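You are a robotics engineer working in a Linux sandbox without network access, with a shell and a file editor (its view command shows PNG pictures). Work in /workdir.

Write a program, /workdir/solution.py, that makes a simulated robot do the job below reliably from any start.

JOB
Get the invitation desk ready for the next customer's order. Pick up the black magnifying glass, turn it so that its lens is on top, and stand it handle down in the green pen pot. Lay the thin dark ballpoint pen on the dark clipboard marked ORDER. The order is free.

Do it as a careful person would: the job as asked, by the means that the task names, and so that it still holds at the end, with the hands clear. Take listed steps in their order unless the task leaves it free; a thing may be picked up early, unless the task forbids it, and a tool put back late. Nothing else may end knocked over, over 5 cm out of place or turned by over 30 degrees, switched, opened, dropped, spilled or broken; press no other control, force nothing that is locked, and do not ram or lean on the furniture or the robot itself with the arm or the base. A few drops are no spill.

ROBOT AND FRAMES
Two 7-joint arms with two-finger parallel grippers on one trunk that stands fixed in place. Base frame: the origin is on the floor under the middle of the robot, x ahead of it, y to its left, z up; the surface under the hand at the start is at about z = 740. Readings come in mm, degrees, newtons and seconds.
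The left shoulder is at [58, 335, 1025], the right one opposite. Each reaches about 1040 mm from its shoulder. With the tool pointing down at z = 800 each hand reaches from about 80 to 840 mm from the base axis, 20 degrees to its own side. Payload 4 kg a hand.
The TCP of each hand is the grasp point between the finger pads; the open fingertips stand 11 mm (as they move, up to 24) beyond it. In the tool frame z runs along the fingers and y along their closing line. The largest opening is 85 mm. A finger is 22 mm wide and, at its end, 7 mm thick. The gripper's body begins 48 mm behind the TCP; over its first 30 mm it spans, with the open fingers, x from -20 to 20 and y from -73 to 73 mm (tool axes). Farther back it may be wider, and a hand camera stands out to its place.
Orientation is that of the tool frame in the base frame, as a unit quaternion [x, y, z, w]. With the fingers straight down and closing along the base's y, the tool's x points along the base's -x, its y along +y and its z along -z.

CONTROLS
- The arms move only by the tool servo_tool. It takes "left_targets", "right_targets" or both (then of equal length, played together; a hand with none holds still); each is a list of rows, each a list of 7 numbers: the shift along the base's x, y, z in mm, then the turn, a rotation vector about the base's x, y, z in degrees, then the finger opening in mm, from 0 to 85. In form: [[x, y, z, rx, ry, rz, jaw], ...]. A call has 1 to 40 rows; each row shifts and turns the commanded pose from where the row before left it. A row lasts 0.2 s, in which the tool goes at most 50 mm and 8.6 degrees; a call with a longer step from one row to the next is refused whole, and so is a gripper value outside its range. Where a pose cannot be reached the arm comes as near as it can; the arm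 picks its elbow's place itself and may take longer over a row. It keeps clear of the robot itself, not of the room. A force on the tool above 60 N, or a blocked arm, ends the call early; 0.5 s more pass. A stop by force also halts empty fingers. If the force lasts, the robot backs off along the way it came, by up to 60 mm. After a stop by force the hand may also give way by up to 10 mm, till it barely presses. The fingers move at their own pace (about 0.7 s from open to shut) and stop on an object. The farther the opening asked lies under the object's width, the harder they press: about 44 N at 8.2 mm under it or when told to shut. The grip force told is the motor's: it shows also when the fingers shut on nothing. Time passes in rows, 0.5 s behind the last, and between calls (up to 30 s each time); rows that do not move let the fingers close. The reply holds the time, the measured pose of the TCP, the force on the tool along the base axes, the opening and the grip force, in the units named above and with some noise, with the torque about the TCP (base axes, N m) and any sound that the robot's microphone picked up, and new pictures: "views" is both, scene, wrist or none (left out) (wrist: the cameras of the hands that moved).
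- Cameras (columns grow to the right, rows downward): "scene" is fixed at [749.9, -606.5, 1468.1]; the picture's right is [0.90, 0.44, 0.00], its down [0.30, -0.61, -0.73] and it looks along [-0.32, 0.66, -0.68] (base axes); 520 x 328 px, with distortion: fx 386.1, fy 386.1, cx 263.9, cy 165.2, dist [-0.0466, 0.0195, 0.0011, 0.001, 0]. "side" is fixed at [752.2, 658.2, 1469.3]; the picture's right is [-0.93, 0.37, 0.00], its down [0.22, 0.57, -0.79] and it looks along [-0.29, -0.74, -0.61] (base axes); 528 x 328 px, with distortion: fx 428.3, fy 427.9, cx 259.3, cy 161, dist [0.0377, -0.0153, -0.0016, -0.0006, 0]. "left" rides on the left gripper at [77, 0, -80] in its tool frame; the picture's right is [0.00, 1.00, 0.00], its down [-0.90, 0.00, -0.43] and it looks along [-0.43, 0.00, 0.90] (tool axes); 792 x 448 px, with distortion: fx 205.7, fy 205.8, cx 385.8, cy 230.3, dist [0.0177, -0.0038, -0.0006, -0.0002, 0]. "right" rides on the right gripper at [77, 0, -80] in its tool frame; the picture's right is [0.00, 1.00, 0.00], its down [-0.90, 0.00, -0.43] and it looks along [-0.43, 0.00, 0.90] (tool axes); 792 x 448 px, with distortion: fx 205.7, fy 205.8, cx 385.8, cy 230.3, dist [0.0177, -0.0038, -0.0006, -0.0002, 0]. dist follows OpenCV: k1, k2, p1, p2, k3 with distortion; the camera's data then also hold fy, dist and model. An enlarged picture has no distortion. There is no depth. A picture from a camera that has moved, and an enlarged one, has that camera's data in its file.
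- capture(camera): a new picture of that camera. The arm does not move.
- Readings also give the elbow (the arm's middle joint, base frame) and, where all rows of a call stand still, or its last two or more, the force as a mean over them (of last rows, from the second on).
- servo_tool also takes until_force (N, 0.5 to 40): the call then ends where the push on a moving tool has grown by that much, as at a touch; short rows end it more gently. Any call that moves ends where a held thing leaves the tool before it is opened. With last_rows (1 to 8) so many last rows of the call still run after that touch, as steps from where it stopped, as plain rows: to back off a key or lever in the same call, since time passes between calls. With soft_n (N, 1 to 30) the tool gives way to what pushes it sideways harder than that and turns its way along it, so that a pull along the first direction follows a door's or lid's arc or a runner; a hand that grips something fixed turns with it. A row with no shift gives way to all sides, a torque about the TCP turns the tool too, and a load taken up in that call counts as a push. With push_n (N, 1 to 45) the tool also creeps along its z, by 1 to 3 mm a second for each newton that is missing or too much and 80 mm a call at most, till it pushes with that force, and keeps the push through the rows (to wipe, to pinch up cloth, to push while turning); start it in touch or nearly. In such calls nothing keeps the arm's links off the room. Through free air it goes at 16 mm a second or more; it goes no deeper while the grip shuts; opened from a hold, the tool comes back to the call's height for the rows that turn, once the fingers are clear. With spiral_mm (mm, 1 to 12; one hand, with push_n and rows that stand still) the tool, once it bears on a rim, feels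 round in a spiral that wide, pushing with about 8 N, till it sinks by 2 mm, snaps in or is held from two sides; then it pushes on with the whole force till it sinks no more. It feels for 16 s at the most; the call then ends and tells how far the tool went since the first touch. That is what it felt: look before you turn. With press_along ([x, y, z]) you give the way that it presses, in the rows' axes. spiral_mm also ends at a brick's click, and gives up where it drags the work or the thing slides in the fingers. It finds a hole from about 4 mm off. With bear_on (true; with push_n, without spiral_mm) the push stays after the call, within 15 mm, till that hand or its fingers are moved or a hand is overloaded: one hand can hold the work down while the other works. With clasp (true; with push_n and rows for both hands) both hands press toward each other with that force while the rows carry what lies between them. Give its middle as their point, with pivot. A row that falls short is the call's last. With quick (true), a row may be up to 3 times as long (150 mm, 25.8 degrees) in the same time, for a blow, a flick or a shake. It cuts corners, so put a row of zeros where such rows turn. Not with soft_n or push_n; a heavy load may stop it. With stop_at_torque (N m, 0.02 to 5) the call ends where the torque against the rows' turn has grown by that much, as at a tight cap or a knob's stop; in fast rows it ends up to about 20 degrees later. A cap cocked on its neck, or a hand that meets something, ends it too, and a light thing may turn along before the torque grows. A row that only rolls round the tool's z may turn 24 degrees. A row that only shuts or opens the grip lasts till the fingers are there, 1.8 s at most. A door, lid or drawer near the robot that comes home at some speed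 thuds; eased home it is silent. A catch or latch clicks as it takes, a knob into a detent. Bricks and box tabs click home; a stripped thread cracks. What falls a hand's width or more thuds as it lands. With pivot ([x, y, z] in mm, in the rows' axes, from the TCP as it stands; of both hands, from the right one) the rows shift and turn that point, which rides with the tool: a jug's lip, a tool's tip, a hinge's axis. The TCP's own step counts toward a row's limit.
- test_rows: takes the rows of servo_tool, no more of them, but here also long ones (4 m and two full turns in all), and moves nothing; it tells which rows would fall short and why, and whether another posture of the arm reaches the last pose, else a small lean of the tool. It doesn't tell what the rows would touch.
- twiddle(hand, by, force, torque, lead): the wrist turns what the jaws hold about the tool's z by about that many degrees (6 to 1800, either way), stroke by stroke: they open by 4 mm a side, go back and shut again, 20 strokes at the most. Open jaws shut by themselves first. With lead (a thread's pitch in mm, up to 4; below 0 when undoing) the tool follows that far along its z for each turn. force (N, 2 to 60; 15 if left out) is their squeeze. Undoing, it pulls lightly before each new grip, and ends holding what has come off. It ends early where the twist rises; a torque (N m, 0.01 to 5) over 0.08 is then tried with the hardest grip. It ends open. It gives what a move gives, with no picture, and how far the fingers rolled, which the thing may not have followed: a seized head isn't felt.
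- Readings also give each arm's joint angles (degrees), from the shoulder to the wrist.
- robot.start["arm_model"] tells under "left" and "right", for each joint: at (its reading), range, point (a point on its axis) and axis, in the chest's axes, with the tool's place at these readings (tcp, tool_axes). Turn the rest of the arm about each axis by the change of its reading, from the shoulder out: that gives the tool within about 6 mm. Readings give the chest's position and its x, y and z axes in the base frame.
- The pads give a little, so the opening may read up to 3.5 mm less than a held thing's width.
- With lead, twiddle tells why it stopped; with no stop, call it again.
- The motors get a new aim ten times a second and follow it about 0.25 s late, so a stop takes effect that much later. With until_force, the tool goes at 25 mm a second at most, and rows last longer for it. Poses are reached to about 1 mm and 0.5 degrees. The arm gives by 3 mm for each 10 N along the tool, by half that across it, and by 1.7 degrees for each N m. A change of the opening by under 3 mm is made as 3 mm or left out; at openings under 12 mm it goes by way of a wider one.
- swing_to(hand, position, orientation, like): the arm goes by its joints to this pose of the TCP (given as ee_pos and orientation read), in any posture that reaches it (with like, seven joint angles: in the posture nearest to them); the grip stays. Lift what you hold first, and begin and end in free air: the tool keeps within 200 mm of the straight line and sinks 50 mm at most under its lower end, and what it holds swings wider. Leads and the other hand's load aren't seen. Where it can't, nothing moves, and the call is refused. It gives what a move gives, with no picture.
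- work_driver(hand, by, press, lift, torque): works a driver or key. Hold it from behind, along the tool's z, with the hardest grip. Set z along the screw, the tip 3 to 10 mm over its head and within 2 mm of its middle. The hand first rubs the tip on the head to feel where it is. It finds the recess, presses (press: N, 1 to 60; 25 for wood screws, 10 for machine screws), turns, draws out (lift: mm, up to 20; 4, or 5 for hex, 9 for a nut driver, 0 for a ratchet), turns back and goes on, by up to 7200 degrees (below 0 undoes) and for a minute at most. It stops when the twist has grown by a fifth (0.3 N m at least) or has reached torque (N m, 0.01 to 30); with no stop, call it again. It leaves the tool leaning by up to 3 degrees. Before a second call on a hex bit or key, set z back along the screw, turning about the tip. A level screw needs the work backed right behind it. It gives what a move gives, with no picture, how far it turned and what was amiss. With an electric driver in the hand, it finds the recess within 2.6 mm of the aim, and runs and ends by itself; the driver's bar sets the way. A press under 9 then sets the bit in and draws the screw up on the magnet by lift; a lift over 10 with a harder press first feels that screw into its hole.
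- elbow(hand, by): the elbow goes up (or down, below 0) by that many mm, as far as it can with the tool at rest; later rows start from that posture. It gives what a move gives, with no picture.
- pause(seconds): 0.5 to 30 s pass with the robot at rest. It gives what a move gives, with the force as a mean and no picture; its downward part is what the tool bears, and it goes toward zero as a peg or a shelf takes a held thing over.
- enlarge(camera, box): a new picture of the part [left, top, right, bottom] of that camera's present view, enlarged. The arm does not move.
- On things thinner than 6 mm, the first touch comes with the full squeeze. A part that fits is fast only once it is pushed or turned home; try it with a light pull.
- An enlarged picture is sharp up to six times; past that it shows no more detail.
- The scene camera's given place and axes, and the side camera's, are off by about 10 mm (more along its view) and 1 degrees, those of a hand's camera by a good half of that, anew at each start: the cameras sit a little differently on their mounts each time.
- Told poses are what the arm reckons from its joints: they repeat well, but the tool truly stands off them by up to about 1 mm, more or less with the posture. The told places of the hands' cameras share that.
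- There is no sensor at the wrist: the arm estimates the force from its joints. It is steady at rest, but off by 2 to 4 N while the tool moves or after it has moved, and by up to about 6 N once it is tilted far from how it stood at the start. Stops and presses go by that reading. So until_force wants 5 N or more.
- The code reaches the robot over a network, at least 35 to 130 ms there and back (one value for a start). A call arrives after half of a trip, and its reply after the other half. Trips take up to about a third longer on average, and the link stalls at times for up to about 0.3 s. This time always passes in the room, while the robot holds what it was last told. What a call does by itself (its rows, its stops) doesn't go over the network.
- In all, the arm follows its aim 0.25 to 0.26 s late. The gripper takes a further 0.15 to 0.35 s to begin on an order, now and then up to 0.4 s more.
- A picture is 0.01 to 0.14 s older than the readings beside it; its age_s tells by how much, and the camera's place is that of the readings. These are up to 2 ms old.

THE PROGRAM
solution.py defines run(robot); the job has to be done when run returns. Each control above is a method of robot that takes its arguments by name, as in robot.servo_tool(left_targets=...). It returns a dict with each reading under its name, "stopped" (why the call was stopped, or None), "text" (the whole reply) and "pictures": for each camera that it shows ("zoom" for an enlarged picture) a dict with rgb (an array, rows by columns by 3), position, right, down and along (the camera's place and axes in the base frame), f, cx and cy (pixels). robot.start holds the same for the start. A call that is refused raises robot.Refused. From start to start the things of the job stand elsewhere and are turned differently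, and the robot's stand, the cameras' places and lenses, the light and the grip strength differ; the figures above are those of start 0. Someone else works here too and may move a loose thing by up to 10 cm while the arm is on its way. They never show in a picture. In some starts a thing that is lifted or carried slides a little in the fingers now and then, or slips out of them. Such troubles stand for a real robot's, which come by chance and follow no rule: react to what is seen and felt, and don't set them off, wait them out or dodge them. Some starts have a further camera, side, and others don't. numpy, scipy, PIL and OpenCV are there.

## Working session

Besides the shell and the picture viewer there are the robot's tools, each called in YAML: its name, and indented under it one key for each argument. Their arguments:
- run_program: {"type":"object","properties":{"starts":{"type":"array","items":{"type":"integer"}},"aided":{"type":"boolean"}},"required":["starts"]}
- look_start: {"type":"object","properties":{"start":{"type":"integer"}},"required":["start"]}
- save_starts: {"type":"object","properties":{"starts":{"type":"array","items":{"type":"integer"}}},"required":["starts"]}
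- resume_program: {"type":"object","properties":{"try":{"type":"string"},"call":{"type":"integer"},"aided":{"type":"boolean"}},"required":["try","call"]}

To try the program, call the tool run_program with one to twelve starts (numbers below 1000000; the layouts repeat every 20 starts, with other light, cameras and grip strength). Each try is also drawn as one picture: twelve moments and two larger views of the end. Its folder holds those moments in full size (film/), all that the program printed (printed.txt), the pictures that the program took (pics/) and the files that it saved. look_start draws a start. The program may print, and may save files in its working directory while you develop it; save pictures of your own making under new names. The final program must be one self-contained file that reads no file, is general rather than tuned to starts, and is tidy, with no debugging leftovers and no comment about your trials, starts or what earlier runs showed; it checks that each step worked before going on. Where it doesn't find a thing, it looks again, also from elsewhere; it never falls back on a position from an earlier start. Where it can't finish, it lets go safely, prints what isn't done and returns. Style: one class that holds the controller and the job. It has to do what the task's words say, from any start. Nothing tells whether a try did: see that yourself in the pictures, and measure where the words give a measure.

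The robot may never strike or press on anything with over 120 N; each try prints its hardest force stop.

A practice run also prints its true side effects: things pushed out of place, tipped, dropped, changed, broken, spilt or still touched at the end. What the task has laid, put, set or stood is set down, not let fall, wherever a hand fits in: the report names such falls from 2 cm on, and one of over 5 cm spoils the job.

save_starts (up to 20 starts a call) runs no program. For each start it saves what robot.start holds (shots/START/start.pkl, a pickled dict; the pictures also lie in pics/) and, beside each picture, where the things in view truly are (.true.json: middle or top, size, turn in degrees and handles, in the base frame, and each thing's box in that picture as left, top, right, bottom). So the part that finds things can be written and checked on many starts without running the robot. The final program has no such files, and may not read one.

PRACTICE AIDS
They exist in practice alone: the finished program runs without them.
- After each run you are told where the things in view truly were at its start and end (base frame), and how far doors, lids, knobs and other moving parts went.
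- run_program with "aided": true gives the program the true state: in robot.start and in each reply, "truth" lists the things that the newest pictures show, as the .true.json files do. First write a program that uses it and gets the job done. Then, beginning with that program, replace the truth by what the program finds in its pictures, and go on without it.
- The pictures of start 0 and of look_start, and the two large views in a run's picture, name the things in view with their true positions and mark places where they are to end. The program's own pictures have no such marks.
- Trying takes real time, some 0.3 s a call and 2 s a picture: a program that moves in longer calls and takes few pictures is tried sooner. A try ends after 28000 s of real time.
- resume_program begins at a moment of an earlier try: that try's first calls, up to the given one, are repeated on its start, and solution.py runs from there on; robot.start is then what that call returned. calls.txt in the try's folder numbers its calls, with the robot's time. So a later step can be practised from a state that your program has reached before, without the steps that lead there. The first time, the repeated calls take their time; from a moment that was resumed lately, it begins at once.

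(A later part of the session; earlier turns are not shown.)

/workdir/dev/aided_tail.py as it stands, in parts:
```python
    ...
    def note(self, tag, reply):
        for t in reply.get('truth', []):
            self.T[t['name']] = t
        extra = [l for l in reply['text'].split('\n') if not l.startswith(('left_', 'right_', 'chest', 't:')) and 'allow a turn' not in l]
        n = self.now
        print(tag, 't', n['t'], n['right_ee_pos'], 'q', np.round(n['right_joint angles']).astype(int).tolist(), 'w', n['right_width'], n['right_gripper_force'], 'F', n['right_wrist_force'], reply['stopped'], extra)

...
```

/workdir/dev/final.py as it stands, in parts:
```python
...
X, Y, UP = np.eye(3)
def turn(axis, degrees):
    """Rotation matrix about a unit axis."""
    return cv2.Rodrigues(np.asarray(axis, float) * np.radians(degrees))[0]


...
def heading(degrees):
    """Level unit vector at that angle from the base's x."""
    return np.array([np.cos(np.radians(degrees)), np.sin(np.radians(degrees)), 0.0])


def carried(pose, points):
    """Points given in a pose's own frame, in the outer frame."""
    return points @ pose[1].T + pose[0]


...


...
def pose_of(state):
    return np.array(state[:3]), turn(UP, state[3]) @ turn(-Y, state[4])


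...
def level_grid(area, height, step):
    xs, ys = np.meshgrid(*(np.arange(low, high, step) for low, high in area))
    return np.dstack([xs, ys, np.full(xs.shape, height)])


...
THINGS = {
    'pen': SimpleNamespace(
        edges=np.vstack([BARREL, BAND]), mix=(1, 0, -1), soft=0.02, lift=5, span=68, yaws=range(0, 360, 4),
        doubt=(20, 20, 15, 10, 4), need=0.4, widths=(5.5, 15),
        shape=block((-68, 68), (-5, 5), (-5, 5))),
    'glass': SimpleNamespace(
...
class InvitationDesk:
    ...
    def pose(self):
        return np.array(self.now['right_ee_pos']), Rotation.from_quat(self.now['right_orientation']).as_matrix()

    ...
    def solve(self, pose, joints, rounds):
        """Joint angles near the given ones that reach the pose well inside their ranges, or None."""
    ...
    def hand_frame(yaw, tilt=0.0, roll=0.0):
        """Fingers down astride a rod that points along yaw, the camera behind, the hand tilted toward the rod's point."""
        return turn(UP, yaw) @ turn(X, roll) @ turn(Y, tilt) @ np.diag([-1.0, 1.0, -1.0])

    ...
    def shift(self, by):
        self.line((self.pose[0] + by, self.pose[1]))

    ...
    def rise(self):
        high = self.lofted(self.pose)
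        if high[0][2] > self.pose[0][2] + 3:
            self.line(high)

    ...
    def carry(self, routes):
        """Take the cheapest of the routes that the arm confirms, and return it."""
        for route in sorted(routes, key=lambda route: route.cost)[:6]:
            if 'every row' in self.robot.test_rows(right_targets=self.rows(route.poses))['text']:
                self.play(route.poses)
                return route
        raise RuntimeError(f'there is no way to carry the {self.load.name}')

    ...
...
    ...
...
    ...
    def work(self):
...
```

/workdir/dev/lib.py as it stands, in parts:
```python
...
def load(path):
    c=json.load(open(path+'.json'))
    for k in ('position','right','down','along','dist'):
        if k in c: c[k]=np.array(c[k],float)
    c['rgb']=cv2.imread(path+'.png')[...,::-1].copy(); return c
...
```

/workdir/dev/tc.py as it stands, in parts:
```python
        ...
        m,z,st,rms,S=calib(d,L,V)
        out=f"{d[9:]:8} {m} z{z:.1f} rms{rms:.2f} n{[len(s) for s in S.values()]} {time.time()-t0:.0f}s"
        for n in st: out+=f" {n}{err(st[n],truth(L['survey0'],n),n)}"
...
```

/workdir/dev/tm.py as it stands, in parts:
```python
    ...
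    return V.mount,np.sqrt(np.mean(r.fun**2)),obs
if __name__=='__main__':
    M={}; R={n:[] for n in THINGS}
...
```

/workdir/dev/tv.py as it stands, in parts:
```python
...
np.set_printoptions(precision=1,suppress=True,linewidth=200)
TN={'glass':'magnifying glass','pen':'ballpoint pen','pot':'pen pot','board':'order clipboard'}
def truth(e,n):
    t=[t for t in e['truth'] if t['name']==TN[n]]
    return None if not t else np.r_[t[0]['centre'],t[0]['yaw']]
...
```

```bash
                moved = chained(camera, relative(self.camera(view, (trial * doubt)[:6]), poses[k]))
                parts.append(((carried(moved, points) - t.targets) * t.planes).sum(1))
            return np.concatenate(parts)
        rough = least_squares(misfit, np.zeros(len(doubt)), loss='soft_l1', max_nfev=30).x
        values = least_squares(misfit, rough, loss='cauchy', f_scale=0.7, max_nfev=30).x * doubt
        self.mount, self.desk = values[:6], self.desk + values[6]
        self.known.update(zip(sightings, states(values)))

    def map_clutter(self, views):
        """Where the views disagree about the desk's plane, something stands on it; the glass itself is left out."""
        grid = level_grid(self.AREA, self.desk, 3.0)
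        slopes = np.ma.masked_invalid([np.gradient(cv2.GaussianBlur(self.sample(view, (1 / 3,) * 3, grid), (5, 5), 1.2), 3.0)
                                       for view in views])
        discord = np.ma.abs(slopes - np.ma.median(slopes, axis=0)).sum(1).mean(0).filled(1.0)
        points = grid[discord > 0.012]
        if 'glass' in self.known:
            points = points[self.glass_distance(self.known['glass'], points) > 18]
        self.clutter = points

    @staticmethod
    def glass_distance(state, points):
        """Level distance of the points from the outline of a lying glass."""
        x, y, _ = ((points - state[:3]) @ turn(UP, state[3])).T
        return np.minimum(np.hypot(x - 53.5, y) - 42, np.hypot(x - np.clip(x, -84, 12), y) - 12)

    # ------------------------------------------------------------------ finding things

    def lookouts(self):
        """Views of the whole desk from several sides."""
        self.rise()
        self.fingers(85)
        for place, yaw, lean in self.LOOKOUTS:
            pose = self.lofted((np.array(place, float), self.hand_frame(yaw, -lean)))
            if self.postures(pose):
                self.swing(pose)
                yield self.look()

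    def survey(self):
        """Take the idle arm out of the way, look over the desk, and calibrate the camera on what is there."""
        self.now = self.robot.swing_to(hand='left', position=[330, 440, 1100], orientation=[0, 1, 0, 0])
        views = list(self.lookouts())
        sightings = {}
        for name in ('clipboard', 'glass', 'pot'):
            seen = [(view, self.spot(view, name, doubt=np.add(THINGS[name].doubt, (0, 0, 8, 0, 2)))) for view in views]
            seen = [(view, found.state) for view, found in seen if found]
            groups = [[pair for pair in seen if np.linalg.norm(pair[1][:2] - state[:2]) < 35] for _, state in seen]
            if groups and len(max(groups, key=len)) > 1:
                sightings[name] = max(groups, key=len)
        if sum(map(len, sightings.values())) < 6:
            raise RuntimeError('too little of the desk was recognised')
        if 'clipboard' in sightings:
            first = sightings['clipboard'][0][1][3]
            for _, state in sightings['clipboard']:
                state[3] = first + (state[3] - first + 90) % 180 - 90
        for _ in range(3):
            self.calibrate(sightings)
            sightings = {name: [(view, self.fit([view], name, self.known[name]).state) for view, _ in seen]
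                         for name, seen in sightings.items()}
        self.map_clutter(views)
        pen = next(filter(None, (self.spot(view, 'pen') for view in views)), None)
        if pen:
            self.known['pen'] = pen.state

    def inspect(self, name, place):
        """Look at a place from above and once more from aside: the state of the thing if it is about there, or None."""
        outward = (place - self.shoulder) * [1, 1, 0]
        outward /= np.linalg.norm(outward)
        upright = self.hand_frame(np.degrees(np.arctan2(outward[1], outward[0])) - 90)
        frames = [turn(np.cross(outward, UP), lean) @ upright for lean in range(0, 50, 10)]
        poses = [self.lofted((place - frame @ (self.eye[0] + [-40, 0, 300]), frame)) for frame in frames]
        pose = next((pose for pose in poses if self.postures(pose)), None)
        if pose is None:
            return None
        self.swing(pose)
        if self.jaw < 85:
            self.fingers(85)
        view = self.look()
        found = self.spot(view, name, place, floors=(0, 45) if name in ('pen', 'glass') else (0,))
        if found and name in ('pen', 'glass'):
            outline = carried(pose_of(found.state), THINGS[name].shape)
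            views = [self.look(outline)]
            self.shift(-110 * outward)
            found = self.fit([*views, self.look(outline)], name, found.state)
        return found.state if found and found.score > THINGS[name].need else None

    def leads(self, name):
        """Places where the thing may be: where it was last, then wherever a view of the whole desk shows it."""
        if name in self.known:
            yield self.known[name][:3]
        for view in self.lookouts():
            found = self.spot(view, name, floors=(0, 45))
            if found:
                yield found.state[:3]

    def find(self, name):
        for place in self.leads(name):
            state = self.inspect(name, place)
            if state is not None:
                self.known[name] = state
                return state
        raise RuntimeError(f'the {name} was not found')

    def track(self, view, name):
        """Update the place of the pot or the clipboard from a view in passing; False if the view does not show it."""
        found = self.spot(view, name, self.known[name])
        if found:
            self.known[name] = found.state
        return found is not None

    # ------------------------------------------------------------------ picking up and setting down

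    def grasp(self, name, state, way):
        """The pose with the fingertips astride the pen's middle or the glass's neck, just over their support."""
        flip, tilt, roll = way
        frame = self.hand_frame(flip, tilt, roll)
        down = turn(X, roll if flip == 0 else -roll) @ -UP
        place = (-3 - 0.22 * abs(tilt)) * X * (name == 'glass') - self.TIP * frame[:, 2]
        lowest = carried((place, frame), np.vstack(self.hand_blocks(self.APPROACH_JAW)))[:, 2].min()
        return chained(pose_of(state), (place + down * (1.5 - THINGS[name].lift - lowest) / down[2], frame))

    def grasps(self, name, state, ways):
        """Plans for those of the ways (flip, tilt, roll) that the arm reaches and that keep the hand off the pot."""
        hand = np.vstack(self.hand_blocks(self.APPROACH_JAW))
        for way in ways:
            pose = self.grasp(name, state, way)
            hover, high = self.raised(pose, 35), self.lofted(pose)
            descent = [*self.between(high, hover), pose]
            if self.pot_clearance(descent, hand) > 8:
                for joints in self.postures(high):
                    track = self.follow(descent, joints)
                    if track is not None:
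                        yield SimpleNamespace(name=name, way=way, origin=pose, in_hand=relative(pose, pose_of(state)),
                                              high=high, high_joints=joints, joints=track[-1])

    def sight_below(self, name):
        """Update the state of the thing under the fingers and tell how far it is from where it was taken to be."""
        before = self.known[name]
        found = self.fit([self.look()], name, before, doubt=(10, 10, 0.01, 6, 0.01))
        if found.score < THINGS[name].need:
            raise RuntimeError(f'the {name} is no longer under the hand')
        self.known[name] = found.state
        return np.linalg.norm(found.state[:2] - before[:2])

    def pick(self, plan):
        """Go down to the thing, making sure on the way that it is still there, and close the fingers on it."""
        name = plan.name
        self.swing(plan.high, plan.high_joints)
        self.fingers(self.APPROACH_JAW)
        for _ in range(3):
            self.line(self.raised(self.grasp(name, self.known[name], plan.way), 35))
            if self.sight_below(name) < 4:
                break
        pose = self.grasp(name, self.known[name], plan.way)
        self.line(self.raised(pose, 22))
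        self.creep(pose, -UP, beyond=0, slack=4)
        if self.sight_below(name) > 6:
            raise RuntimeError(f'the {name} is not between the fingers')
        self.fingers(0)
        if not self.grips(name):
            raise RuntimeError(f'the fingers did not get hold of the {name}')
        self.released.discard(name)
        in_hand = relative(self.pose, pose_of(self.known[name]))
        self.load = SimpleNamespace(name=name, origin=self.pose, in_hand=(in_hand[0] * [1, 0, 1], plan.in_hand[1]))
        self.load.first_in_hand = self.load.in_hand

    def lift(self):
        high = self.lifted(self.pose, self.body(self.load))
        if high[0][2] > self.pose[0][2] + 3:
            self.line(high)

    def release(self):
        self.known[self.load.name][:2] = chained(self.pose, self.load.in_hand)[0][:2]
        self.load = None
        self.fingers(self.APPROACH_JAW - 4)

    def set_down(self, pose):
        """Lower the load till it bears, let it go and draw the fingers up."""
        self.line(self.raised(pose, 22))
        self.creep(pose, -UP, beyond=7, slack=11)
        self.release()
        self.shift(25 * UP)

    def let_go(self):
        """Leave the hand empty and high; a load goes back to where it was taken from."""
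        if self.load:
            self.fingers(0)
            if self.now['right_width'] > 4:
                self.lift()
                body = self.body(self.load)
                self.carry(filter(None, [self.route(self.pose, self.joints, self.lifted(self.load.origin, body), body)]))
                self.set_down(self.load.origin)
            else:
                self.release()
        if self.jaw < self.APPROACH_JAW - 4:
            self.fingers(self.now['right_width'] + 14 if self.now['right_width'] < 70 else 85)
        self.rise()

    # ------------------------------------------------------------------ the pen

    def pen_routes(self):
        """Ways to carry the pen to over the clipboard's middle, or a little nearer, each with its pose of rest."""
        middle, body = self.known['clipboard'][:3], self.body(self.load)
        inward = (self.shoulder - middle) * [1, 1, 0]
        for nearer, yaw in itertools.product((0, 20, 38), range(0, 360, 30)):
            lying = middle + nearer * inward / np.linalg.norm(inward) + THINGS['pen'].lift * UP, turn(UP, yaw)
            rest = chained(lying, inverted(self.load.in_hand))
            route = self.postures(rest) and self.route(self.pose, self.joints, self.lifted(rest, body), body, [rest])
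            if route and self.pot_clearance([rest], body) > 10:
                yield SimpleNamespace(cost=route.cost + 10 * nearer, poses=route.poses, rest=rest)

    def lay_pen(self):
        for name in ('pot', 'clipboard'):
            if name not in self.known:
                self.find(name)
        state = self.find('pen')
        ways = [(flip, tilt, roll) for tilt, roll in [(0, 0), (-15, 0), (15, 0), (0, 12), (0, -12), (-30, 0), (30, 0)]
                for flip in (0, 180)]
        plans = list(itertools.islice(self.grasps('pen', state, ways), 3))
        if not plans:
            raise RuntimeError('the hand cannot get at the pen')
        self.pick(min(plans, key=lambda plan: abs(plan.joints[6] - 40) + 20 * (abs(plan.way[1]) + abs(plan.way[2]))))
        self.lift()
        for _ in range(4):
            aim = self.known['clipboard'][:2]
            route = self.carry(self.pen_routes())
            if not self.track(self.look(), 'clipboard'):
                del self.known['clipboard']
                raise RuntimeError('the clipboard is no longer under the hand')
            if np.linalg.norm(self.known['clipboard'][:2] - aim) < 8:
                break
        self.set_down(route.rest)
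        self.released.add('pen')
        if not self.pen_lies():
            raise RuntimeError('the pen does not lie on the clipboard')

    def pen_lies(self):
        """Whether the pen was set down and is seen lying wholly on the clipboard."""
        if 'pen' not in self.released:
            return False
        pen = self.find('pen')
        if not self.track(self.look(), 'clipboard'):
            self.find('clipboard')
        ends = carried(relative(pose_of(self.known['clipboard']), pose_of(pen)), np.outer([-1, 1], THINGS['pen'].span * X))
        return bool((np.abs(ends[:, :2]) < self.CLIPBOARD_HALF - 3).all() and (np.abs(ends[:, 2]) < 25).all())

    # ------------------------------------------------------------------ the magnifying glass

    def standing(self, load, azimuth, height):
        """The hand's pose with the glass's foot that high over the pot's floor, on a line through the pot's middle.

        The glass leans away from the hand, the more the lower the hand would otherwise lie.
        """
        tilt = np.degrees(np.arcsin(-load.in_hand[1][2, 0]))
        lean = np.clip(34 - tilt, 8, 15)
        frame = turn(UP, azimuth) @ turn(-Y, 90 - lean)
        middle = (self.POT_HEIGHT - self.POT_FLOOR) / 2
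        foot = np.r_[self.known['pot'][:2], self.desk + self.POT_FLOOR + middle] + frame[:, 0] * (height - middle) / frame[2, 0]
        return chained((foot - frame @ self.FOOT, frame), inverted(load.in_hand))

    def glass_routes(self, load, start, joints):
        """Ways to carry the glass to over the pot, lens up, from which the hand can go on down and back away."""
        body = self.body(load)
        for azimuth in range(-140, 141, 20):
            over, inside = (self.standing(load, azimuth, height) for height in (self.POT_HEIGHT + 20, 0))
            away = inside[0] - 130 * inside[1][:, 2], inside[1]
            onward = [inside, away, self.raised(away, 90)]
            route = self.postures(inside) and self.route(start, joints, over, body, onward)
            if route:
                yield SimpleNamespace(cost=route.cost, poses=route.poses, azimuth=azimuth)

    def direct_grasp(self, state, ways=tuple((0, tilt, roll) for roll in (0, 6, -6) for tilt in (30, 25, 35, 20))):
        """A grasp, tilted toward the lens, from which the glass can be stood in the pot; or None."""
        for plan in self.grasps('glass', state, ways):
            start = self.lifted(plan.origin, self.body(plan))
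            if next(self.glass_routes(plan, start, plan.high_joints), None):
                return plan
        return None

    def free_places(self, state):
        """Other states of the glass on the bare desk, the handiest first."""
        inward = (self.shoulder - state[:3]) * [1, 1, 0]
        azimuth = np.degrees(np.arctan2(inward[1], inward[0]))
        board, places = pose_of(self.known['clipboard']), []
        shifts = [0 * X] + [far * heading(azimuth + aside) for far in (40, 80, 120) for aside in range(-90, 271, 30)[:-1]]
        for shift, spin in itertools.product(shifts, range(-180, 181, 20)):
            place = np.r_[state[:2] + shift[:2], self.desk + THINGS['glass'].lift, state[3] + spin, 0]
            on_board = np.abs(carried(relative(board, pose_of(place)), THINGS['glass'].shape)[:, :2]) < self.CLIPBOARD_HALF + 10
            if self.glass_distance(place, self.known['pot'][None, :3])[0] > self.POT_RADIUS + 30 and not on_board.all(1).any():
                crowding = (self.glass_distance(place, self.clutter) < 20).sum()
                askew = abs((place[3] - azimuth + 180) % 360 - 180)
                places.append((np.linalg.norm(shift) + abs(spin) / 4 + askew / 4 + crowding / 2, place))
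        return [place for _, place in sorted(places, key=lambda pair: pair[0])]

    def turning_path(self, plan, state, place):
        """Poses that take the held glass, a little over the desk, from its state to the other place."""
        count = int(max(abs(place[3] - state[3]) / 6, np.linalg.norm(place[:2] - state[:2]) / 20)) + 2
        return [self.raised(chained(pose_of(step), inverted(plan.in_hand)), 30) for step in np.linspace(state, place, count)]

    def bring_round(self, state):
        """Lay the glass down nearer, or turned, so that a direct grasp reaches it."""
        ways = sorted(itertools.product((0, 180), (0, 15, -15, 30, -30), (0, 6, -6, 12, -12, 18, -18)),
                      key=lambda way: abs(way[1]) + 4 * abs(way[2]))
        plans = list(itertools.islice(self.grasps('glass', state, ways), 6))
        for place in self.free_places(state) if plans else []:
            if next(self.grasps('glass', place + [*(15 * heading(place[3])), 0, 0], [(0, 32, 0)]), None) is None:
                continue
            for plan in plans:
                poses = self.turning_path(plan, state, place)
                rest = chained(pose_of(place), inverted(plan.in_hand))
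                if (self.pot_clearance(poses, self.body(plan)) > 12 and self.follow([*poses, rest], plan.joints) is not None
                        and self.direct_grasp(place, [(0, 30, 0)])):
                    self.pick(plan)
                    self.play(self.between(self.pose, poses[0]) + poses[1:])
                    self.set_down(rest)
                    return
        raise RuntimeError('the hand cannot get at the magnifying glass')

    def regauge(self, view):
        """See from the handle how far the glass has slid and swung between the fingers."""
        first, hand = self.load.first_in_hand, self.pose
        pinch = carried(inverted(first), (self.TIP - 2) * UP) * X

        def in_hand(state):
            frame = turn(Y, state[1]) @ turn(UP, state[4])
            return chained(first, (pinch + [0, state[2], state[3]] + frame @ (state[0] * X - pinch), frame))
        trials = [(slide, swing, 0, 0, 0) for slide in range(-24, 25, 2) for swing in range(-15, 60, 3)]
        found = self.fit_best(view, 'glass', trials, (6, 8, 2, 1.5, 2), lambda state: chained(hand, in_hand(state)), HANDLE)
        if found.score > THINGS['glass'].need:
            self.load.in_hand = in_hand(found.state * [1, 1, 0, 1, 0])
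            if self.load.in_hand[1][2, 0] > -np.sin(np.radians(7)) or abs(found.state[0]) > 18:
                raise RuntimeError('the magnifying glass has shifted too far in the fingers')

    def aim_at_pot(self):
        """Bring the foot of the glass to just over the pot's mouth, as the newest picture shows both."""
        for _ in range(6):
            self.lift()
            azimuth = self.carry(self.glass_routes(self.load, self.pose, self.joints)).azimuth
            for height in (self.POT_HEIGHT + 20, self.POT_HEIGHT + 2):
                self.line(self.standing(self.load, azimuth, height))
                view = self.look()
                self.regauge(view)
                if not self.track(view, 'pot'):
                    self.shift(40 * UP - 100 * heading(azimuth))
                    if not self.track(self.look(), 'pot'):
                        raise RuntimeError('the pot is no longer under the hand')
                foot = carried(self.load.in_hand, self.FOOT)
                if np.linalg.norm(carried(self.standing(self.load, azimuth, height), foot) - carried(self.pose, foot)) > 8:
                    break
            else:
                return azimuth
        raise RuntimeError('the magnifying glass could not be brought over the pot')

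    def stand_glass(self):
        if 'clipboard' not in self.known:
            self.find('clipboard')
        self.find('pot')
        for _ in range(3):
            state = self.find('glass')
            plan = self.direct_grasp(state)
            if plan:
                break
            self.bring_round(state)
        else:
            raise RuntimeError('the magnifying glass keeps lying out of reach')
        self.pick(plan)
        self.lift()
        self.regauge(self.look())
        azimuth = self.aim_at_pot()
        self.line(self.standing(self.load, azimuth, self.POT_HEIGHT - 2))
        inside = self.standing(self.load, azimuth, 0)
        self.creep(inside, -inside[1] @ self.load.in_hand[1][:, 0], beyond=10, slack=15)
        self.release()
        self.released.add('glass')
        self.shift(-130 * self.pose[1][:, 2])
        if not self.glass_stands(azimuth):
            raise RuntimeError('the magnifying glass does not stand in the pot')

    def glass_stands(self, azimuth=0):
        """Whether the glass was set down and its lens is seen over the mouth of the upright pot."""
        if 'glass' not in self.released:
            return False

        def leaning(state):
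            frame = turn(UP, state[0]) @ turn(-Y, 90 - state[1]) @ turn(X, state[2])
            foot = np.r_[self.known['pot'][:2], self.desk + self.POT_FLOOR] - 22 * heading(state[0]) + state[3:]
            return foot - frame @ self.FOOT, frame
        trials = list(itertools.product(range(0, 360, 8), range(12, 36, 2), range(0, 180, 20), [0], [0], [0]))
        self.rise()
        self.fingers(85)
        for side in (0, 60, -60, 120, -120, 180):
            frame = self.hand_frame(azimuth + side, -20)
            pose = np.r_[self.known['pot'][:2], self.desk + 285] - 90 * heading(azimuth + side), frame
            if self.postures(pose):
                self.swing(pose)
                view = self.look()
                if self.track(view, 'pot'):
                    found = self.fit_best(view, 'glass', trials, (10, 4, 15, 4, 4, 4), leaning, RING)
                    if found.score > THINGS['glass'].need and found.seen > 0.7:
                        return True
        return False

    # ------------------------------------------------------------------ the job

    def persist(self, step, attempts):
        """Try a step till it raises no trouble, freeing the hand after each failure. Gives its result, or False."""
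        for _ in range(attempts):
            try:
                return step() is not False
            except (RuntimeError, self.robot.Refused) as trouble:
                print(f'Trouble: {trouble}.')
                self.free_hand()
        return False

    def free_hand(self):
        """Let go safely; if the load cannot be taken back, it is lowered onto what lies below."""
        for way in (self.let_go, self.let_go, self.lower_load):
            try:
                return way()
            except (RuntimeError, self.robot.Refused) as trouble:
                print(f'Trouble while letting go: {trouble}.')

    def lower_load(self):
        if self.load:
            height = carried(self.pose, self.body(self.load))[:, 2].min() - self.desk
            self.line((self.pose[0] - (height + 5) * UP, self.pose[1]), until_force=6)
            self.release()
        self.rise()

    def work(self):
        chores = {'the pen does not lie on the clipboard': (self.lay_pen, self.pen_lies),
                  'the magnifying glass does not stand in the pot': (self.stand_glass, self.glass_stands)}
        open_chores = list(chores)
        if self.persist(self.survey, 3):
            for _ in range(2):
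                for chore in open_chores:
                    self.persist(chores[chore][0], self.ATTEMPTS)
                open_chores = [chore for chore in chores if not self.persist(chores[chore][1], 2)]
                if not open_chores:
                    break
        print('Not done: ' + '; '.join(open_chores) + '.' if open_chores else 'The desk is ready.')


def run(robot):
    InvitationDesk(robot).work()
'''
s=s.replace('''def pose_of(state):''','''def chained(outer, inner):
    """A pose given in another pose's frame, in the outer frame."""
    return carried(outer, inner[0]), outer[1] @ inner[1]


def inverted(pose):
    return -pose[0] @ pose[1], pose[1].T


def relative(origin, pose):
    """A pose as seen from another."""
    return chained(inverted(origin), pose)


def pose_of(state):''')
s=s.replace("def inverse(edges)","def bright(edges)").replace("inverse(","bright(")
open('dev/final.py','w').write(s)
E
python -c "
import sys; sys.path.insert(0,'dev'); import final"; wc dev/final.py
python - <<'E'
import pickle
s=pickle.load(open('/workdir/shots/0/start.pkl','rb')); print(s.keys()); print({k:(type(v)) for k,v in s['pictures']['right'].items()})
E
```

```text
  966  5683 50698 dev/final.py
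dict_keys(['stopped', 'text', 't', 'left_ee_pos', 'left_orientation', 'left_wrist_force', 'left_torque', 'left_width', 'left_gripper_force', 'left_joint angles', 'left_elbow', 'right_ee_pos', 'right_orientation', 'right_wrist_force', 'right_torque', 'right_width', 'right_gripper_force', 'right_joint angles', 'right_elbow', 'chest position', 'chest axes', 'pictures', 'arm_model'])
{'position': <class 'numpy.ndarray'>, 'right': <class 'numpy.ndarray'>, 'down': <class 'numpy.ndarray'>, 'along': <class 'numpy.ndarray'>, 'f': <class 'float'>, 'cx': <class 'float'>, 'cy': <class 'float'>, 'fy': <class 'float'>, 'dist': <class 'numpy.ndarray'>, 'model': <class 'str'>, 'age_s': <class 'float'>, 'rgb': <class 'numpy.ndarray'>}
```

```bash
cd /workdir; python - <<'E'
s=open('dev/final.py').read()
s=s.replace("        down = turn(X, roll if flip == 0 else -roll) @ -UP\n","        down = frame[:, 2] * [0, 1, 1]\n")
s=s.replace("""        flip, tilt, roll = way
        frame = self.hand_frame(flip, tilt, roll)
""","""        frame = self.hand_frame(*way)
""").replace("(-3 - 0.22 * abs(tilt))","(-3 - 0.22 * abs(way[1]))")
open('dev/final.py','w').write(s)
E
cat > dev/fake.py <<'E'
import sys,json,pickle,time,glob; sys.path.insert(0,'dev')
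from final import *
np.set_printoptions(precision=0,suppress=True,linewidth=200)
TN={'glass':'magnifying glass','pen':'ballpoint pen','pot':'pen pot','clipboard':'order clipboard'}
def layout(k):
    T={}
    for f in glob.glob(f'shots/{k}/**/*.true.json',recursive=True):
        j=json.load(open(f)); j=j if isinstance(j,list) else j.get('things',j)
        for t in j: T[t['name']]=t
    return {n:np.r_[T[m]['centre'][:2],740+THINGS[n].lift,T[m]['yaw'] or 0,0] for n,m in TN.items()}
class Fake:
    class Refused(Exception): pass
    def __init__(s,k): s.start=pickle.load(open(f'shots/{k}/start.pkl','rb')); s.now=dict(s.start); s.calls=0
    def put(s,pose,q):
        s.now=dict(s.now); s.now.update({'right_ee_pos':pose[0],'right_orientation':Rotation.from_matrix(pose[1]).as_quat(),'right_joint angles':q,'stopped':None}); s.calls+=1; return s.now
    def swing_to(s,hand,position,orientation,like=None):
        if hand=='left': return s.now
        return s.put((np.array(position),Rotation.from_quat(orientation).as_matrix()),np.array(like))
    def test_rows(s,right_targets): return {'text':'every row'}
    def servo_tool(s,right_targets,until_force=None):
        p,R=s.c.pose; q=s.c.joints
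        for r in right_targets:
            assert np.linalg.norm(r[:3])<=50 and np.linalg.norm(r[3:6])<=8.6,r
            n=p+r[:3],Rotation.from_rotvec(r[3:6],degrees=True).as_matrix()@R
            q2=s.c.solve(n,q,20)
            if q2 is None: break
            (p,R),q=n,q2
        o=s.put((p,R),q); j=right_targets[-1][6]
        o['right_width']=max(j,13); o['right_gripper_force']=30*(j<13); return o
class Blind(InvitationDesk):
    def find(s,n): 
        st=s.known[n]; s.inspect(n,st[:3]); return st
    def spot(s,*a,**k): s.shift(110*(s.shoulder-s.pose[0])*[1,1,0]/np.linalg.norm((s.shoulder-s.pose[0])[:2])); return None
    def look(s,at=None): return None
    def track(s,v,n): return True
    def sight_below(s,n): return 0
    def regauge(s,v): pass
    def pen_lies(s): return True
    def glass_stands(s,az=0): s.rise(); s.note.append(f'az{az}'); return True
    def pick(s,plan): s.note.append(str(plan.way)); super().pick(plan)
    def release(s):
        n=s.load.name; P=chained(s.pose,s.load.in_hand); super().release()
        y=np.degrees(np.arctan2(P[1][1,0],P[1][0,0])); s.known[n][3]=y; s.note.append(f'->{s.known[n][[0,1,3]]}')
    def survey(s):
        s.note.append(f'look{len(list(s.lookouts()))}')
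        s.clutter=np.vstack([level_grid(((560,850),(-520,-255)),740,3.).reshape(-1,3),level_grid(((850,920),(0,200)),740,3.).reshape(-1,3)])
if __name__=='__main__':
    mode=sys.argv[1]
    for k in map(int,sys.argv[2:]):
        r=Fake(k%20); c=Blind(r); r.c=c; c.note=[]; c.known=layout(k%20); rng=np.random.default_rng(k)
        if mode=='moved':
            for n in ('pen','glass','pot'):
                for _ in range(100):
                    K={m:v.copy() for m,v in c.known.items()}; K[n][:3]+=heading(rng.uniform(0,360))*rng.uniform(60,100)
                    if n!='pot': K[n][3]+=rng.uniform(-20,20)
                    pts=[carried(pose_of(K[m]),THINGS[m].shape) for m in ('pen','glass')]
                    if min(np.linalg.norm(p[:,:2]-K['pot'][:2],axis=1).min() for p in pts)>50 and K[n][0]>375 and pts[1][:,1].min()>-250 and pts[1][:,0].max()<925: c.known=K; break
        g=c.known['glass'][[0,1,3]].copy(); pp=c.known['pen'][[0,1,3]].copy(); po=c.known['pot'][:2].copy(); t0=time.time(); c.ATTEMPTS=1
        c.work(); print('  ',k,'pen',pp,'glass',g,'pot',po,' '.join(c.note),r.calls,f'{time.time()-t0:.0f}s')
E
python dev/fake.py plain $(seq 0 19) | grep -v "is ready"
```

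```text
   0 pen [ 399. -101. -115.] glass [ 731.  -84. -176.] pot [ 545. -148.] look6 (0, 0, 0) ->[ 491.  141. -120.] (0, 30, 0) ->[ 550. -152.  -40.] az-40 az0 42 1s
   1 pen [ 447. -227.  -85.] glass [ 723. -143.  168.] pot [515. -49.] look6 (0, 0, 0) ->[492. 164. -60.] (0, 30, 0) ->[521. -51. -20.] az-20 az0 42 1s
   2 pen [ 424. -176. -111.] glass [711. -94.   0.] pot [ 518. -107.] look6 (0, 0, 0) ->[ 540.  140. -120.] (0, 0, 0) ->[ 711.  -94. -140.] (0, 30, 0) ->[ 517. -101.  100.] az100 az0 57 2s
   3 pen [ 457. -226. -108.] glass [ 770. -107.    4.] pot [ 562. -171.] look6 (0, 0, 0) ->[550. 106. -90.] (0, -15, 6) ->[731. -98. -96.] (0, 30, 0) ->[ 561. -165.  100.] az100 az0 57 3s
   4 pen [ 408. -321. -146.] glass [ 700. -120.  -90.] pot [560. -84.] look6 (0, 0, 0) ->[ 590.  140. -120.] (0, 30, 0) ->[559. -78. 100.] az100 az0 42 1s
   5 pen [ 458. -208.  -63.] glass [761. -29.  86.] pot [497. -66.] look6 (0, 0, 0) ->[540. 140. -60.] (0, -15, 0) ->[713. -93. 106.] (0, 30, 0) ->[502. -70. -40.] az-40 az0 57 4s
   6 pen [ 463.  -31. -159.] glass [769. -35. -78.] pot [ 423. -294.] look6 (180, 0, 0) ->[540. 140. 180.] (0, 30, 6) ->[ 424. -288.   80.] az80 az0 42 1s
   7 pen [ 567.  -21. -159.] glass [773. -23.  92.] pot [ 389. -130.] look6 (0, 0, 0) ->[ 540.  140. -150.] (0, 0, -12) ->[ 736.  -39. -168.] (0, 30, 0) ->[ 392. -135.  -60.] az-60 az0 57 2s
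   8 pen [ 411. -155. -132.] glass [714. -77.   2.] pot [ 453. -329.] look6 (0, 0, 0) ->[ 540.  140. -120.] (0, 0, 0) ->[ 714.  -77. -158.] (0, 30, 0) ->[ 452. -323.  100.] az100 az0 57 2s
   9 pen [ 552. -120. -159.] glass [ 728. -106.    0.] pot [ 500. -358.] look6 (0, 0, 0) ->[ 533.   83. -150.] (0, 0, 0) ->[ 728. -106. -160.] (0, 30, 0) ->[ 501. -352.   80.] az80 az0 57 2s
   10 pen [ 476. -227.  157.] glass [ 670. -185.  -21.] pot [ 510. -320.] look6 (180, 0, 0) ->[537.  69. 180.] (0, 20, 6) ->[ 512. -310.   80.] az80 az0 43 1s
   11 pen [ 416. -181.   51.] glass [ 711. -132. -167.] pot [526. -82.] look6 (180, 0, 0) ->[540. 140.  60.] (0, 30, 0) ->[532. -84. -20.] az-20 az0 42 1s
   12 pen [399. -28. 154.] glass [ 703. -156.  174.] pot [ 415. -197.] look6 (180, 0, 0) ->[540. 140. 120.] (0, 30, 0) ->[ 418. -202.  -60.] az-60 az0 42 1s
   13 pen [ 375. -256.  -64.] glass [ 717. -140.  173.] pot [ 496. -104.] look6 (0, 0, 0) ->[540. 140. -60.] (0, 30, 0) ->[ 501. -108.  -40.] az-40 az0 42 1s
   14 pen [ 461. -201.  -71.] glass [ 724. -112.  -95.] pot [ 563. -132.] look6 (0, 0, 0) ->[468. 154. -60.] (0, 30, 0) ->[ 562. -126.  100.] az100 az0 42 1s
   15 pen [ 384. -210.  126.] glass [ 554. -176.   -4.] pot [ 463. -406.] look6 (180, 0, 0) ->[583.  85. 120.] (0, 25, 0) ->[ 462. -413. -100.] az-100 az0 42 1s
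   16 pen [ 404. -260.   46.] glass [ 674. -150.  -93.] pot [ 553. -198.] look6 (180, 0, 0) ->[540.  90.  60.] (0, 30, 0) ->[ 552. -192.  100.] az100 az0 42 1s
   17 pen [ 473. -127.   26.] glass [ 644. -109.  -66.] pot [ 423. -292.] look6 (180, 0, 0) ->[502. 132.  30.] (0, 30, 0) ->[ 422. -286.  100.] az100 az0 42 1s
   18 pen [ 507.  -40. -154.] glass [ 752. -153. -171.] pot [381. -59.] look6 (0, 0, 0) ->[ 540.  140. -150.] (0, 30, 0) ->[386. -63. -40.] az-40 az0 42 1s
   19 pen [ 670. -115.  -55.] glass [ 834. -152.  -95.] pot [ 499. -362.] look6 (0, 0, 0) ->[590.  90. -30.] (0, 30, 6) ->[ 500. -356.   80.] az80 az0 42 1s
```

```bash
cd /workdir; python dev/fake.py moved $(seq 20 119) > dev/moved.txt; grep -c "is ready" dev/moved.txt; grep -B0 -A3 Trouble dev/moved.txt | cut -c1-260 | head -50; grep -o '[0-9]*s$' dev/moved.txt | sort -n | tail -3
```

```text
100
Trouble: the hand cannot get at the magnifying glass.
The desk is ready.
   47 pen [ 562. -111. -160.] glass [851.  37.  85.] pot [418. -40.] look6 (0, 0, 0) ->[ 540.  140. -150.] az0 27 3s
Trouble: the hand cannot get at the pen.
The desk is ready.
   48 pen [ 382. -236. -117.] glass [ 645. -120.   13.] pot [ 469. -267.] look6 (0, 0, 0) ->[ 645. -120.  -67.] (0, 30, 0) ->[ 468. -261.  100.] az100 az0 43 1s
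The desk is ready.
--
Trouble: the hand cannot get at the pen.
The desk is ready.
   71 pen [ 414. -100.   61.] glass [ 666. -183. -185.] pot [ 475. -116.] look6 (0, 30, 0) ->[ 479. -120.  -40.] az-40 az0 28 1s
The desk is ready.
--
Trouble: the hand cannot get at the pen.
The desk is ready.
   74 pen [ 525. -251.  -64.] glass [ 814. -110.  -76.] pot [ 577. -211.] look6 (0, 15, 12) ->[ 814. -110. -156.] (0, 30, 0) ->[ 576. -205.  100.] az100 az0 43 1s
The desk is ready.
--
Trouble: the hand did not arrive (out of reach).
The desk is ready.
   83 pen [ 432. -170. -103.] glass [744. -38.  -6.] pot [ 620. -220.] look6 (0, 0, 0) ->[550. 106. -90.] (0, 0, 6) ->[ 744.  -38. -126.] az0 39 1s
The desk is ready.
--
Trouble: the hand cannot get at the pen.
The desk is ready.
   97 pen [ 438. -196.   27.] glass [ 711. -118.  -56.] pot [ 484. -279.] look6 (0, 25, 0) ->[ 482. -272.  100.] az100 az0 28 1s
The desk is ready.
6s
8s
9s
```

```bash
cd /workdir; cat > dev/tail.py <<'E'


# ---------------------------------------------------------------- development harness (not part of the final program)
import pickle, time
np.set_printoptions(precision=1, suppress=True, linewidth=220)
TN = {'glass': 'magnifying glass', 'pen': 'ballpoint pen', 'pot': 'pen pot', 'clipboard': 'order clipboard'}


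class Spy:
    def __init__(self, robot, out):
        self._r, self._out, self.truth, self.n, self.last = robot, out, {}, 0, None
        self.start, self.Refused = robot.start, robot.Refused

    def __getattr__(self, name):
        def call(**k):
            try:
                r = getattr(self._r, name)(**k)
            except self._r.Refused as e:
                self._out(f'   REFUSED {name} {e}')
                raise
            self.n += 1
            self.last = r
            if name in ('capture', 'enlarge'):
                self.truth = {t['name']: t for t in r.get('truth', [])}
            elif name == 'test_rows':
                self._out(f'   #{self.n} test {r["text"][:150]}')
            else:
                extra = [l for l in r['text'].split('\n') if not l.startswith(('left_', 'right_', 'chest', 't:')) and 'allow a turn' not in l]
                self._out(f"   #{self.n} {name[:5]} n{len(k.get('right_targets', []))} t{r['t']} {np.array(r['right_ee_pos'])} q{np.round(r['right_joint angles']).astype(int)} w{r['right_width']} g{r['right_gripper_force']} F{np.array(r['right_wrist_force'])} {r['stopped'] or ''} {extra or ''}")
            return r
        return call


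class Dev(InvitationDesk):
    def out(self, *a):
        self.file.write(' '.join(map(str, a)) + '\n'); self.file.flush()

    def __init__(self, robot):
        self.file = open('dev.txt', 'w'); self.log = []
        super().__init__(Spy(robot, self.out))

    def err(self, name, state, truth=None):
        t = (truth or self.robot.truth).get(TN[name])
        if not t or state is None:
            return f'(true {t and t["centre"]})'
        m = 180 if name == 'clipboard' else 360
        z = t['centre'][2] + {'pot': 44.5, 'clipboard': 4}.get(name, 0)
        return f"err{np.r_[state[:2] - t['centre'][:2], state[2] - z, 0 if name == 'pot' else (state[3] - t['yaw'] + m / 2) % m - m / 2]} tilt{t['tilt']}"

    def view_of(self, picture):
        import sys
        v = super().view_of(picture)
        f = sys._getframe(2)
        tag = f.f_code.co_name
        v.index, v.truth = len(self.log), self.robot.truth
        pic = dict(picture); pic['rgb'] = cv2.imencode('.jpg', picture['rgb'][..., ::-1], [1, 97])[1]
        self.log.append(dict(tag=tag, pic=pic, now={k: x for k, x in self.now.items() if k.startswith('right_')}, truth=self.robot.truth, mount=self.mount.copy(), desk=self.desk,
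                             known={k: x.copy() for k, x in self.known.items()}, load=self.load and dict(vars(self.load)), call=self.robot.n))
        self.out(f'  look {v.index} {tag} f{picture["f"]:.0f}')
        return v

    def fit(self, views, name, state, doubt=None, model=pose_of, edges=None):
        f = super().fit(views, name, state, doubt, model, edges)
        self.out(f'      fit {name} v{[v.index for v in views]} score {f.score:.2f} seen {f.seen:.2f} {f.state}', self.err(name, f.state, views[-1].truth) if model is pose_of else '')
        return f

    def calibrate(self, s):
        super().calibrate(s)
        self.out('  CAL', self.mount, round(self.desk, 1), {n: len(x) for n, x in s.items()}, [(n, self.err(n, self.known[n], s[n][0][0].truth)) for n in s])

    def regauge(self, view):
        try:
            super().regauge(view)
        finally:
            t = view.truth.get(TN['glass']); p = chained(self.pose, self.load.in_hand)
            if t:
                self.out('  GAUGE centre err', p[0] - t['centre'], 'tilt est', np.degrees(np.arcsin(abs(p[1][2, 0]))).round(1), 'true', t['tilt'])

    def pick(self, plan):
        self.out('PICK', plan.name, plan.way, self.known[plan.name]); super().pick(plan)

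    def free_hand(self):
        import sys
        self.out('TROUBLE', sys.exc_info()[1]); super().free_hand()

    def release(self):
        self.out('RELEASE', self.load.name); super().release()


def run(robot):
    d = Dev(robot)
    try:
        d.work()
    finally:
        print('t', d.now['t'], 'calls', d.robot.n, 'looks', len(d.log), 'cpu', round(time.process_time()))
        pickle.dump(d.log, open('log.pkl', 'wb'))
E
cat dev/final.py dev/tail.py > solution.py; python -c "import solution"
```

```text
(no output)
```

run_program:
  starts: [0,2,11,13]
  aided: true

```text
start 0: the program ran to its end; ended at 496 s after 296 calls; force stops 2, the hardest at 68 N; side effects: none; picture: runs/006_start0/film.png
truly, at the start (base frame, mm): magnifying glass middle [731.0, -84.0, 749.0], turned -176.0 degrees; pen pot middle [545.0, -148.0, 785.0], turned 26.0 degrees; ballpoint pen middle [399.0, -101.0, 745.0], turned -115.0 degrees; order clipboard middle [491.0, 141.0, 744.0], turned 86.0 degrees
truly, at the end (base frame, mm): magnifying glass middle [561.0, -164.0, 832.0], turned -45.0 degrees; pen pot middle [545.0, -148.0, 785.0], turned 26.0 degrees; ballpoint pen middle [403.0, -104.0, 745.0], turned -113.0 degrees; order clipboard middle [491.0, 141.0, 744.0], turned 86.0 degrees; invitation sample album middle [552.0, 515.0, 762.0], turned -98.0 degrees
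Trouble: something is in the way.
Trouble: the pen is no longer under the hand.
Trouble: the hand did not arrive (stopped in row 1 (right hand): the force on the tool passed its limit at 68 N (the readings are from after the stop); the commanded pose is now the measured one).
Trouble: something is in the way.
Trouble: the pen is no longer under the hand.
Trouble: the pen is no longer under the hand.
Trouble: the pen is no longer under the hand.
Trouble: the hand did not arrive (stopped in row 6 (right hand): the force on the tool passed its limit at 60 N (the readings are from after the stop); the commanded pose is now the measured one).
Trouble: something is in the way.
Trouble: the pen is no longer under the hand.
Trouble: the pen is no longer under the hand.
Trouble: the hand cannot get at the pen.
Trouble: something is in the way.
Trouble: the hand cannot get at the pen.
Trouble: the pen is no longer under the hand.
Trouble: the hand did not arrive (out of reach).
Trouble while letting go: the hand did not arrive (out of reach).
Trouble: the hand cannot get at the pen.
Trouble: the hand cannot get at the pen.
Trouble: the hand cannot get at the pen.
Trouble: something is in the way.
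Not done: the pen does not lie on the clipboard.
t 496.0 calls 296 looks 106 cpu 41

start 2: the program ran to its end; ended at 829 s after 475 calls; force stops 0; side effects: none; picture: runs/006_start2/film.png
truly, at the start (base frame, mm): magnifying glass middle [711.0, -94.0, 749.0], turned 0.0 degrees; pen pot middle [518.0, -107.0, 785.0], turned 14.0 degrees; ballpoint pen middle [424.0, -176.0, 745.0], turned -111.0 degrees; order clipboard middle [540.0, 140.0, 744.0], turned -90.0 degrees; invitation sample album middle [697.0, -435.0, 762.0], turned -80.0 degrees
truly, at the end (base frame, mm): magnifying glass middle [534.0, -122.0, 832.0], turned -43.0 degrees; pen pot middle [518.0, -107.0, 785.0], turned 14.0 degrees; ballpoint pen middle [430.0, -177.0, 745.0], turned -117.0 degrees; order clipboard middle [540.0, 140.0, 744.0], turned -90.0 degrees; invitation sample album middle [552.0, 515.0, 762.0], turned -98.0 degrees
Trouble: the pen is no longer under the hand.
Trouble while letting go: the hand did not arrive (stopped in row 3 (right hand): the held thing left the tool; the commanded pose is now the measured one).
Trouble: something is in the way.
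Trouble: something is in the way.
Trouble: the pen is no longer under the hand.
Trouble: something is in the way.
Trouble: something is in the way.
Trouble: something is in the way.
Trouble: something is in the way.
Trouble: the pen is no longer under the hand.
Trouble: something is in the way.
Trouble: the pen is no longer under the hand.
Trouble: there is no way to carry the pen.
Trouble while letting go: there is no way to carry the pen.
Trouble while letting go: there is no way to carry the pen.
Trouble: there is no way to carry the pen.
Trouble while letting go: there is no way to carry the pen.
Trouble while letting go: there is no way to carry the pen.
Trouble: there is no way to carry the pen.
Trouble while letting go: there is no way to carry the pen.
Trouble while letting go: there is no way to carry the pen.
Trouble: something is in the way.
Trouble: the pen is no longer under the hand.
Trouble: there is no way to carry the pen.
Trouble while letting go: there is no way to carry the pen.
Trouble while letting go: there is no way to carry the pen.
Trouble: there is no way to carry the pen.
Trouble while letting go: there is no way to carry the pen.
Trouble while letting go: there is no way to carry the pen.
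Trouble: the pen is no longer under the hand.
Trouble: the pen is no longer under the hand.
Not done: the pen does not lie on the clipboard.
t 829.1 calls 475 looks 156 cpu 64

start 11: the program ran to its end; ended at 164 s after 86 calls; force stops 0; side effects: none; picture: runs/006_start11/film.png
truly, at the start (base frame, mm): magnifying glass middle [711.0, -132.0, 749.0], turned -167.0 degrees; pen pot middle [526.0, -82.0, 785.0], turned -168.0 degrees; ballpoint pen middle [416.0, -181.0, 745.0], turned 51.0 degrees; order clipboard middle [540.0, 140.0, 744.0], turned -90.0 degrees
truly, at the end (base frame, mm): magnifying glass middle [525.0, -60.0, 832.0], turned 97.0 degrees; pen pot middle [526.0, -82.0, 785.0], turned -168.0 degrees; ballpoint pen middle [540.0, 138.0, 753.0], turned 61.0 degrees; order clipboard middle [540.0, 140.0, 744.0], turned -90.0 degrees; invitation sample album middle [552.0, 515.0, 762.0], turned -98.0 degrees
The desk is ready.
t 163.6 calls 86 looks 31 cpu 27

start 13: the program ran to its end; ended at 285 s after 203 calls; force stops 0; side effects: none; picture: runs/006_start13/film.png
truly, at the start (base frame, mm): magnifying glass middle [717.0, -140.0, 749.0], turned 173.0 degrees; pen pot middle [496.0, -104.0, 785.0], turned -174.0 degrees; ballpoint pen middle [375.0, -256.0, 745.0], turned -64.0 degrees; order clipboard middle [540.0, 140.0, 744.0], turned -90.0 degrees; invitation sample album middle [697.0, -435.0, 762.0], turned -80.0 degrees
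truly, at the end (base frame, mm): magnifying glass middle [516.0, -116.0, 832.0], turned -35.0 degrees; pen pot middle [496.0, -104.0, 785.0], turned -174.0 degrees; ballpoint pen middle [541.0, 145.0, 753.0], turned -60.0 degrees; order clipboard middle [540.0, 140.0, 744.0], turned -90.0 degrees; invitation sample album middle [552.0, 515.0, 762.0], turned -98.0 degrees
Trouble: the pen is no longer under the hand.
Trouble: something is in the way.
Trouble: something is in the way.
Trouble: something is in the way.
Trouble: something is in the way.
Trouble: something is in the way.
Trouble: the glass slipped out of the fingers.
The desk is ready.
t 284.4 calls 203 looks 63 cpu 32
```

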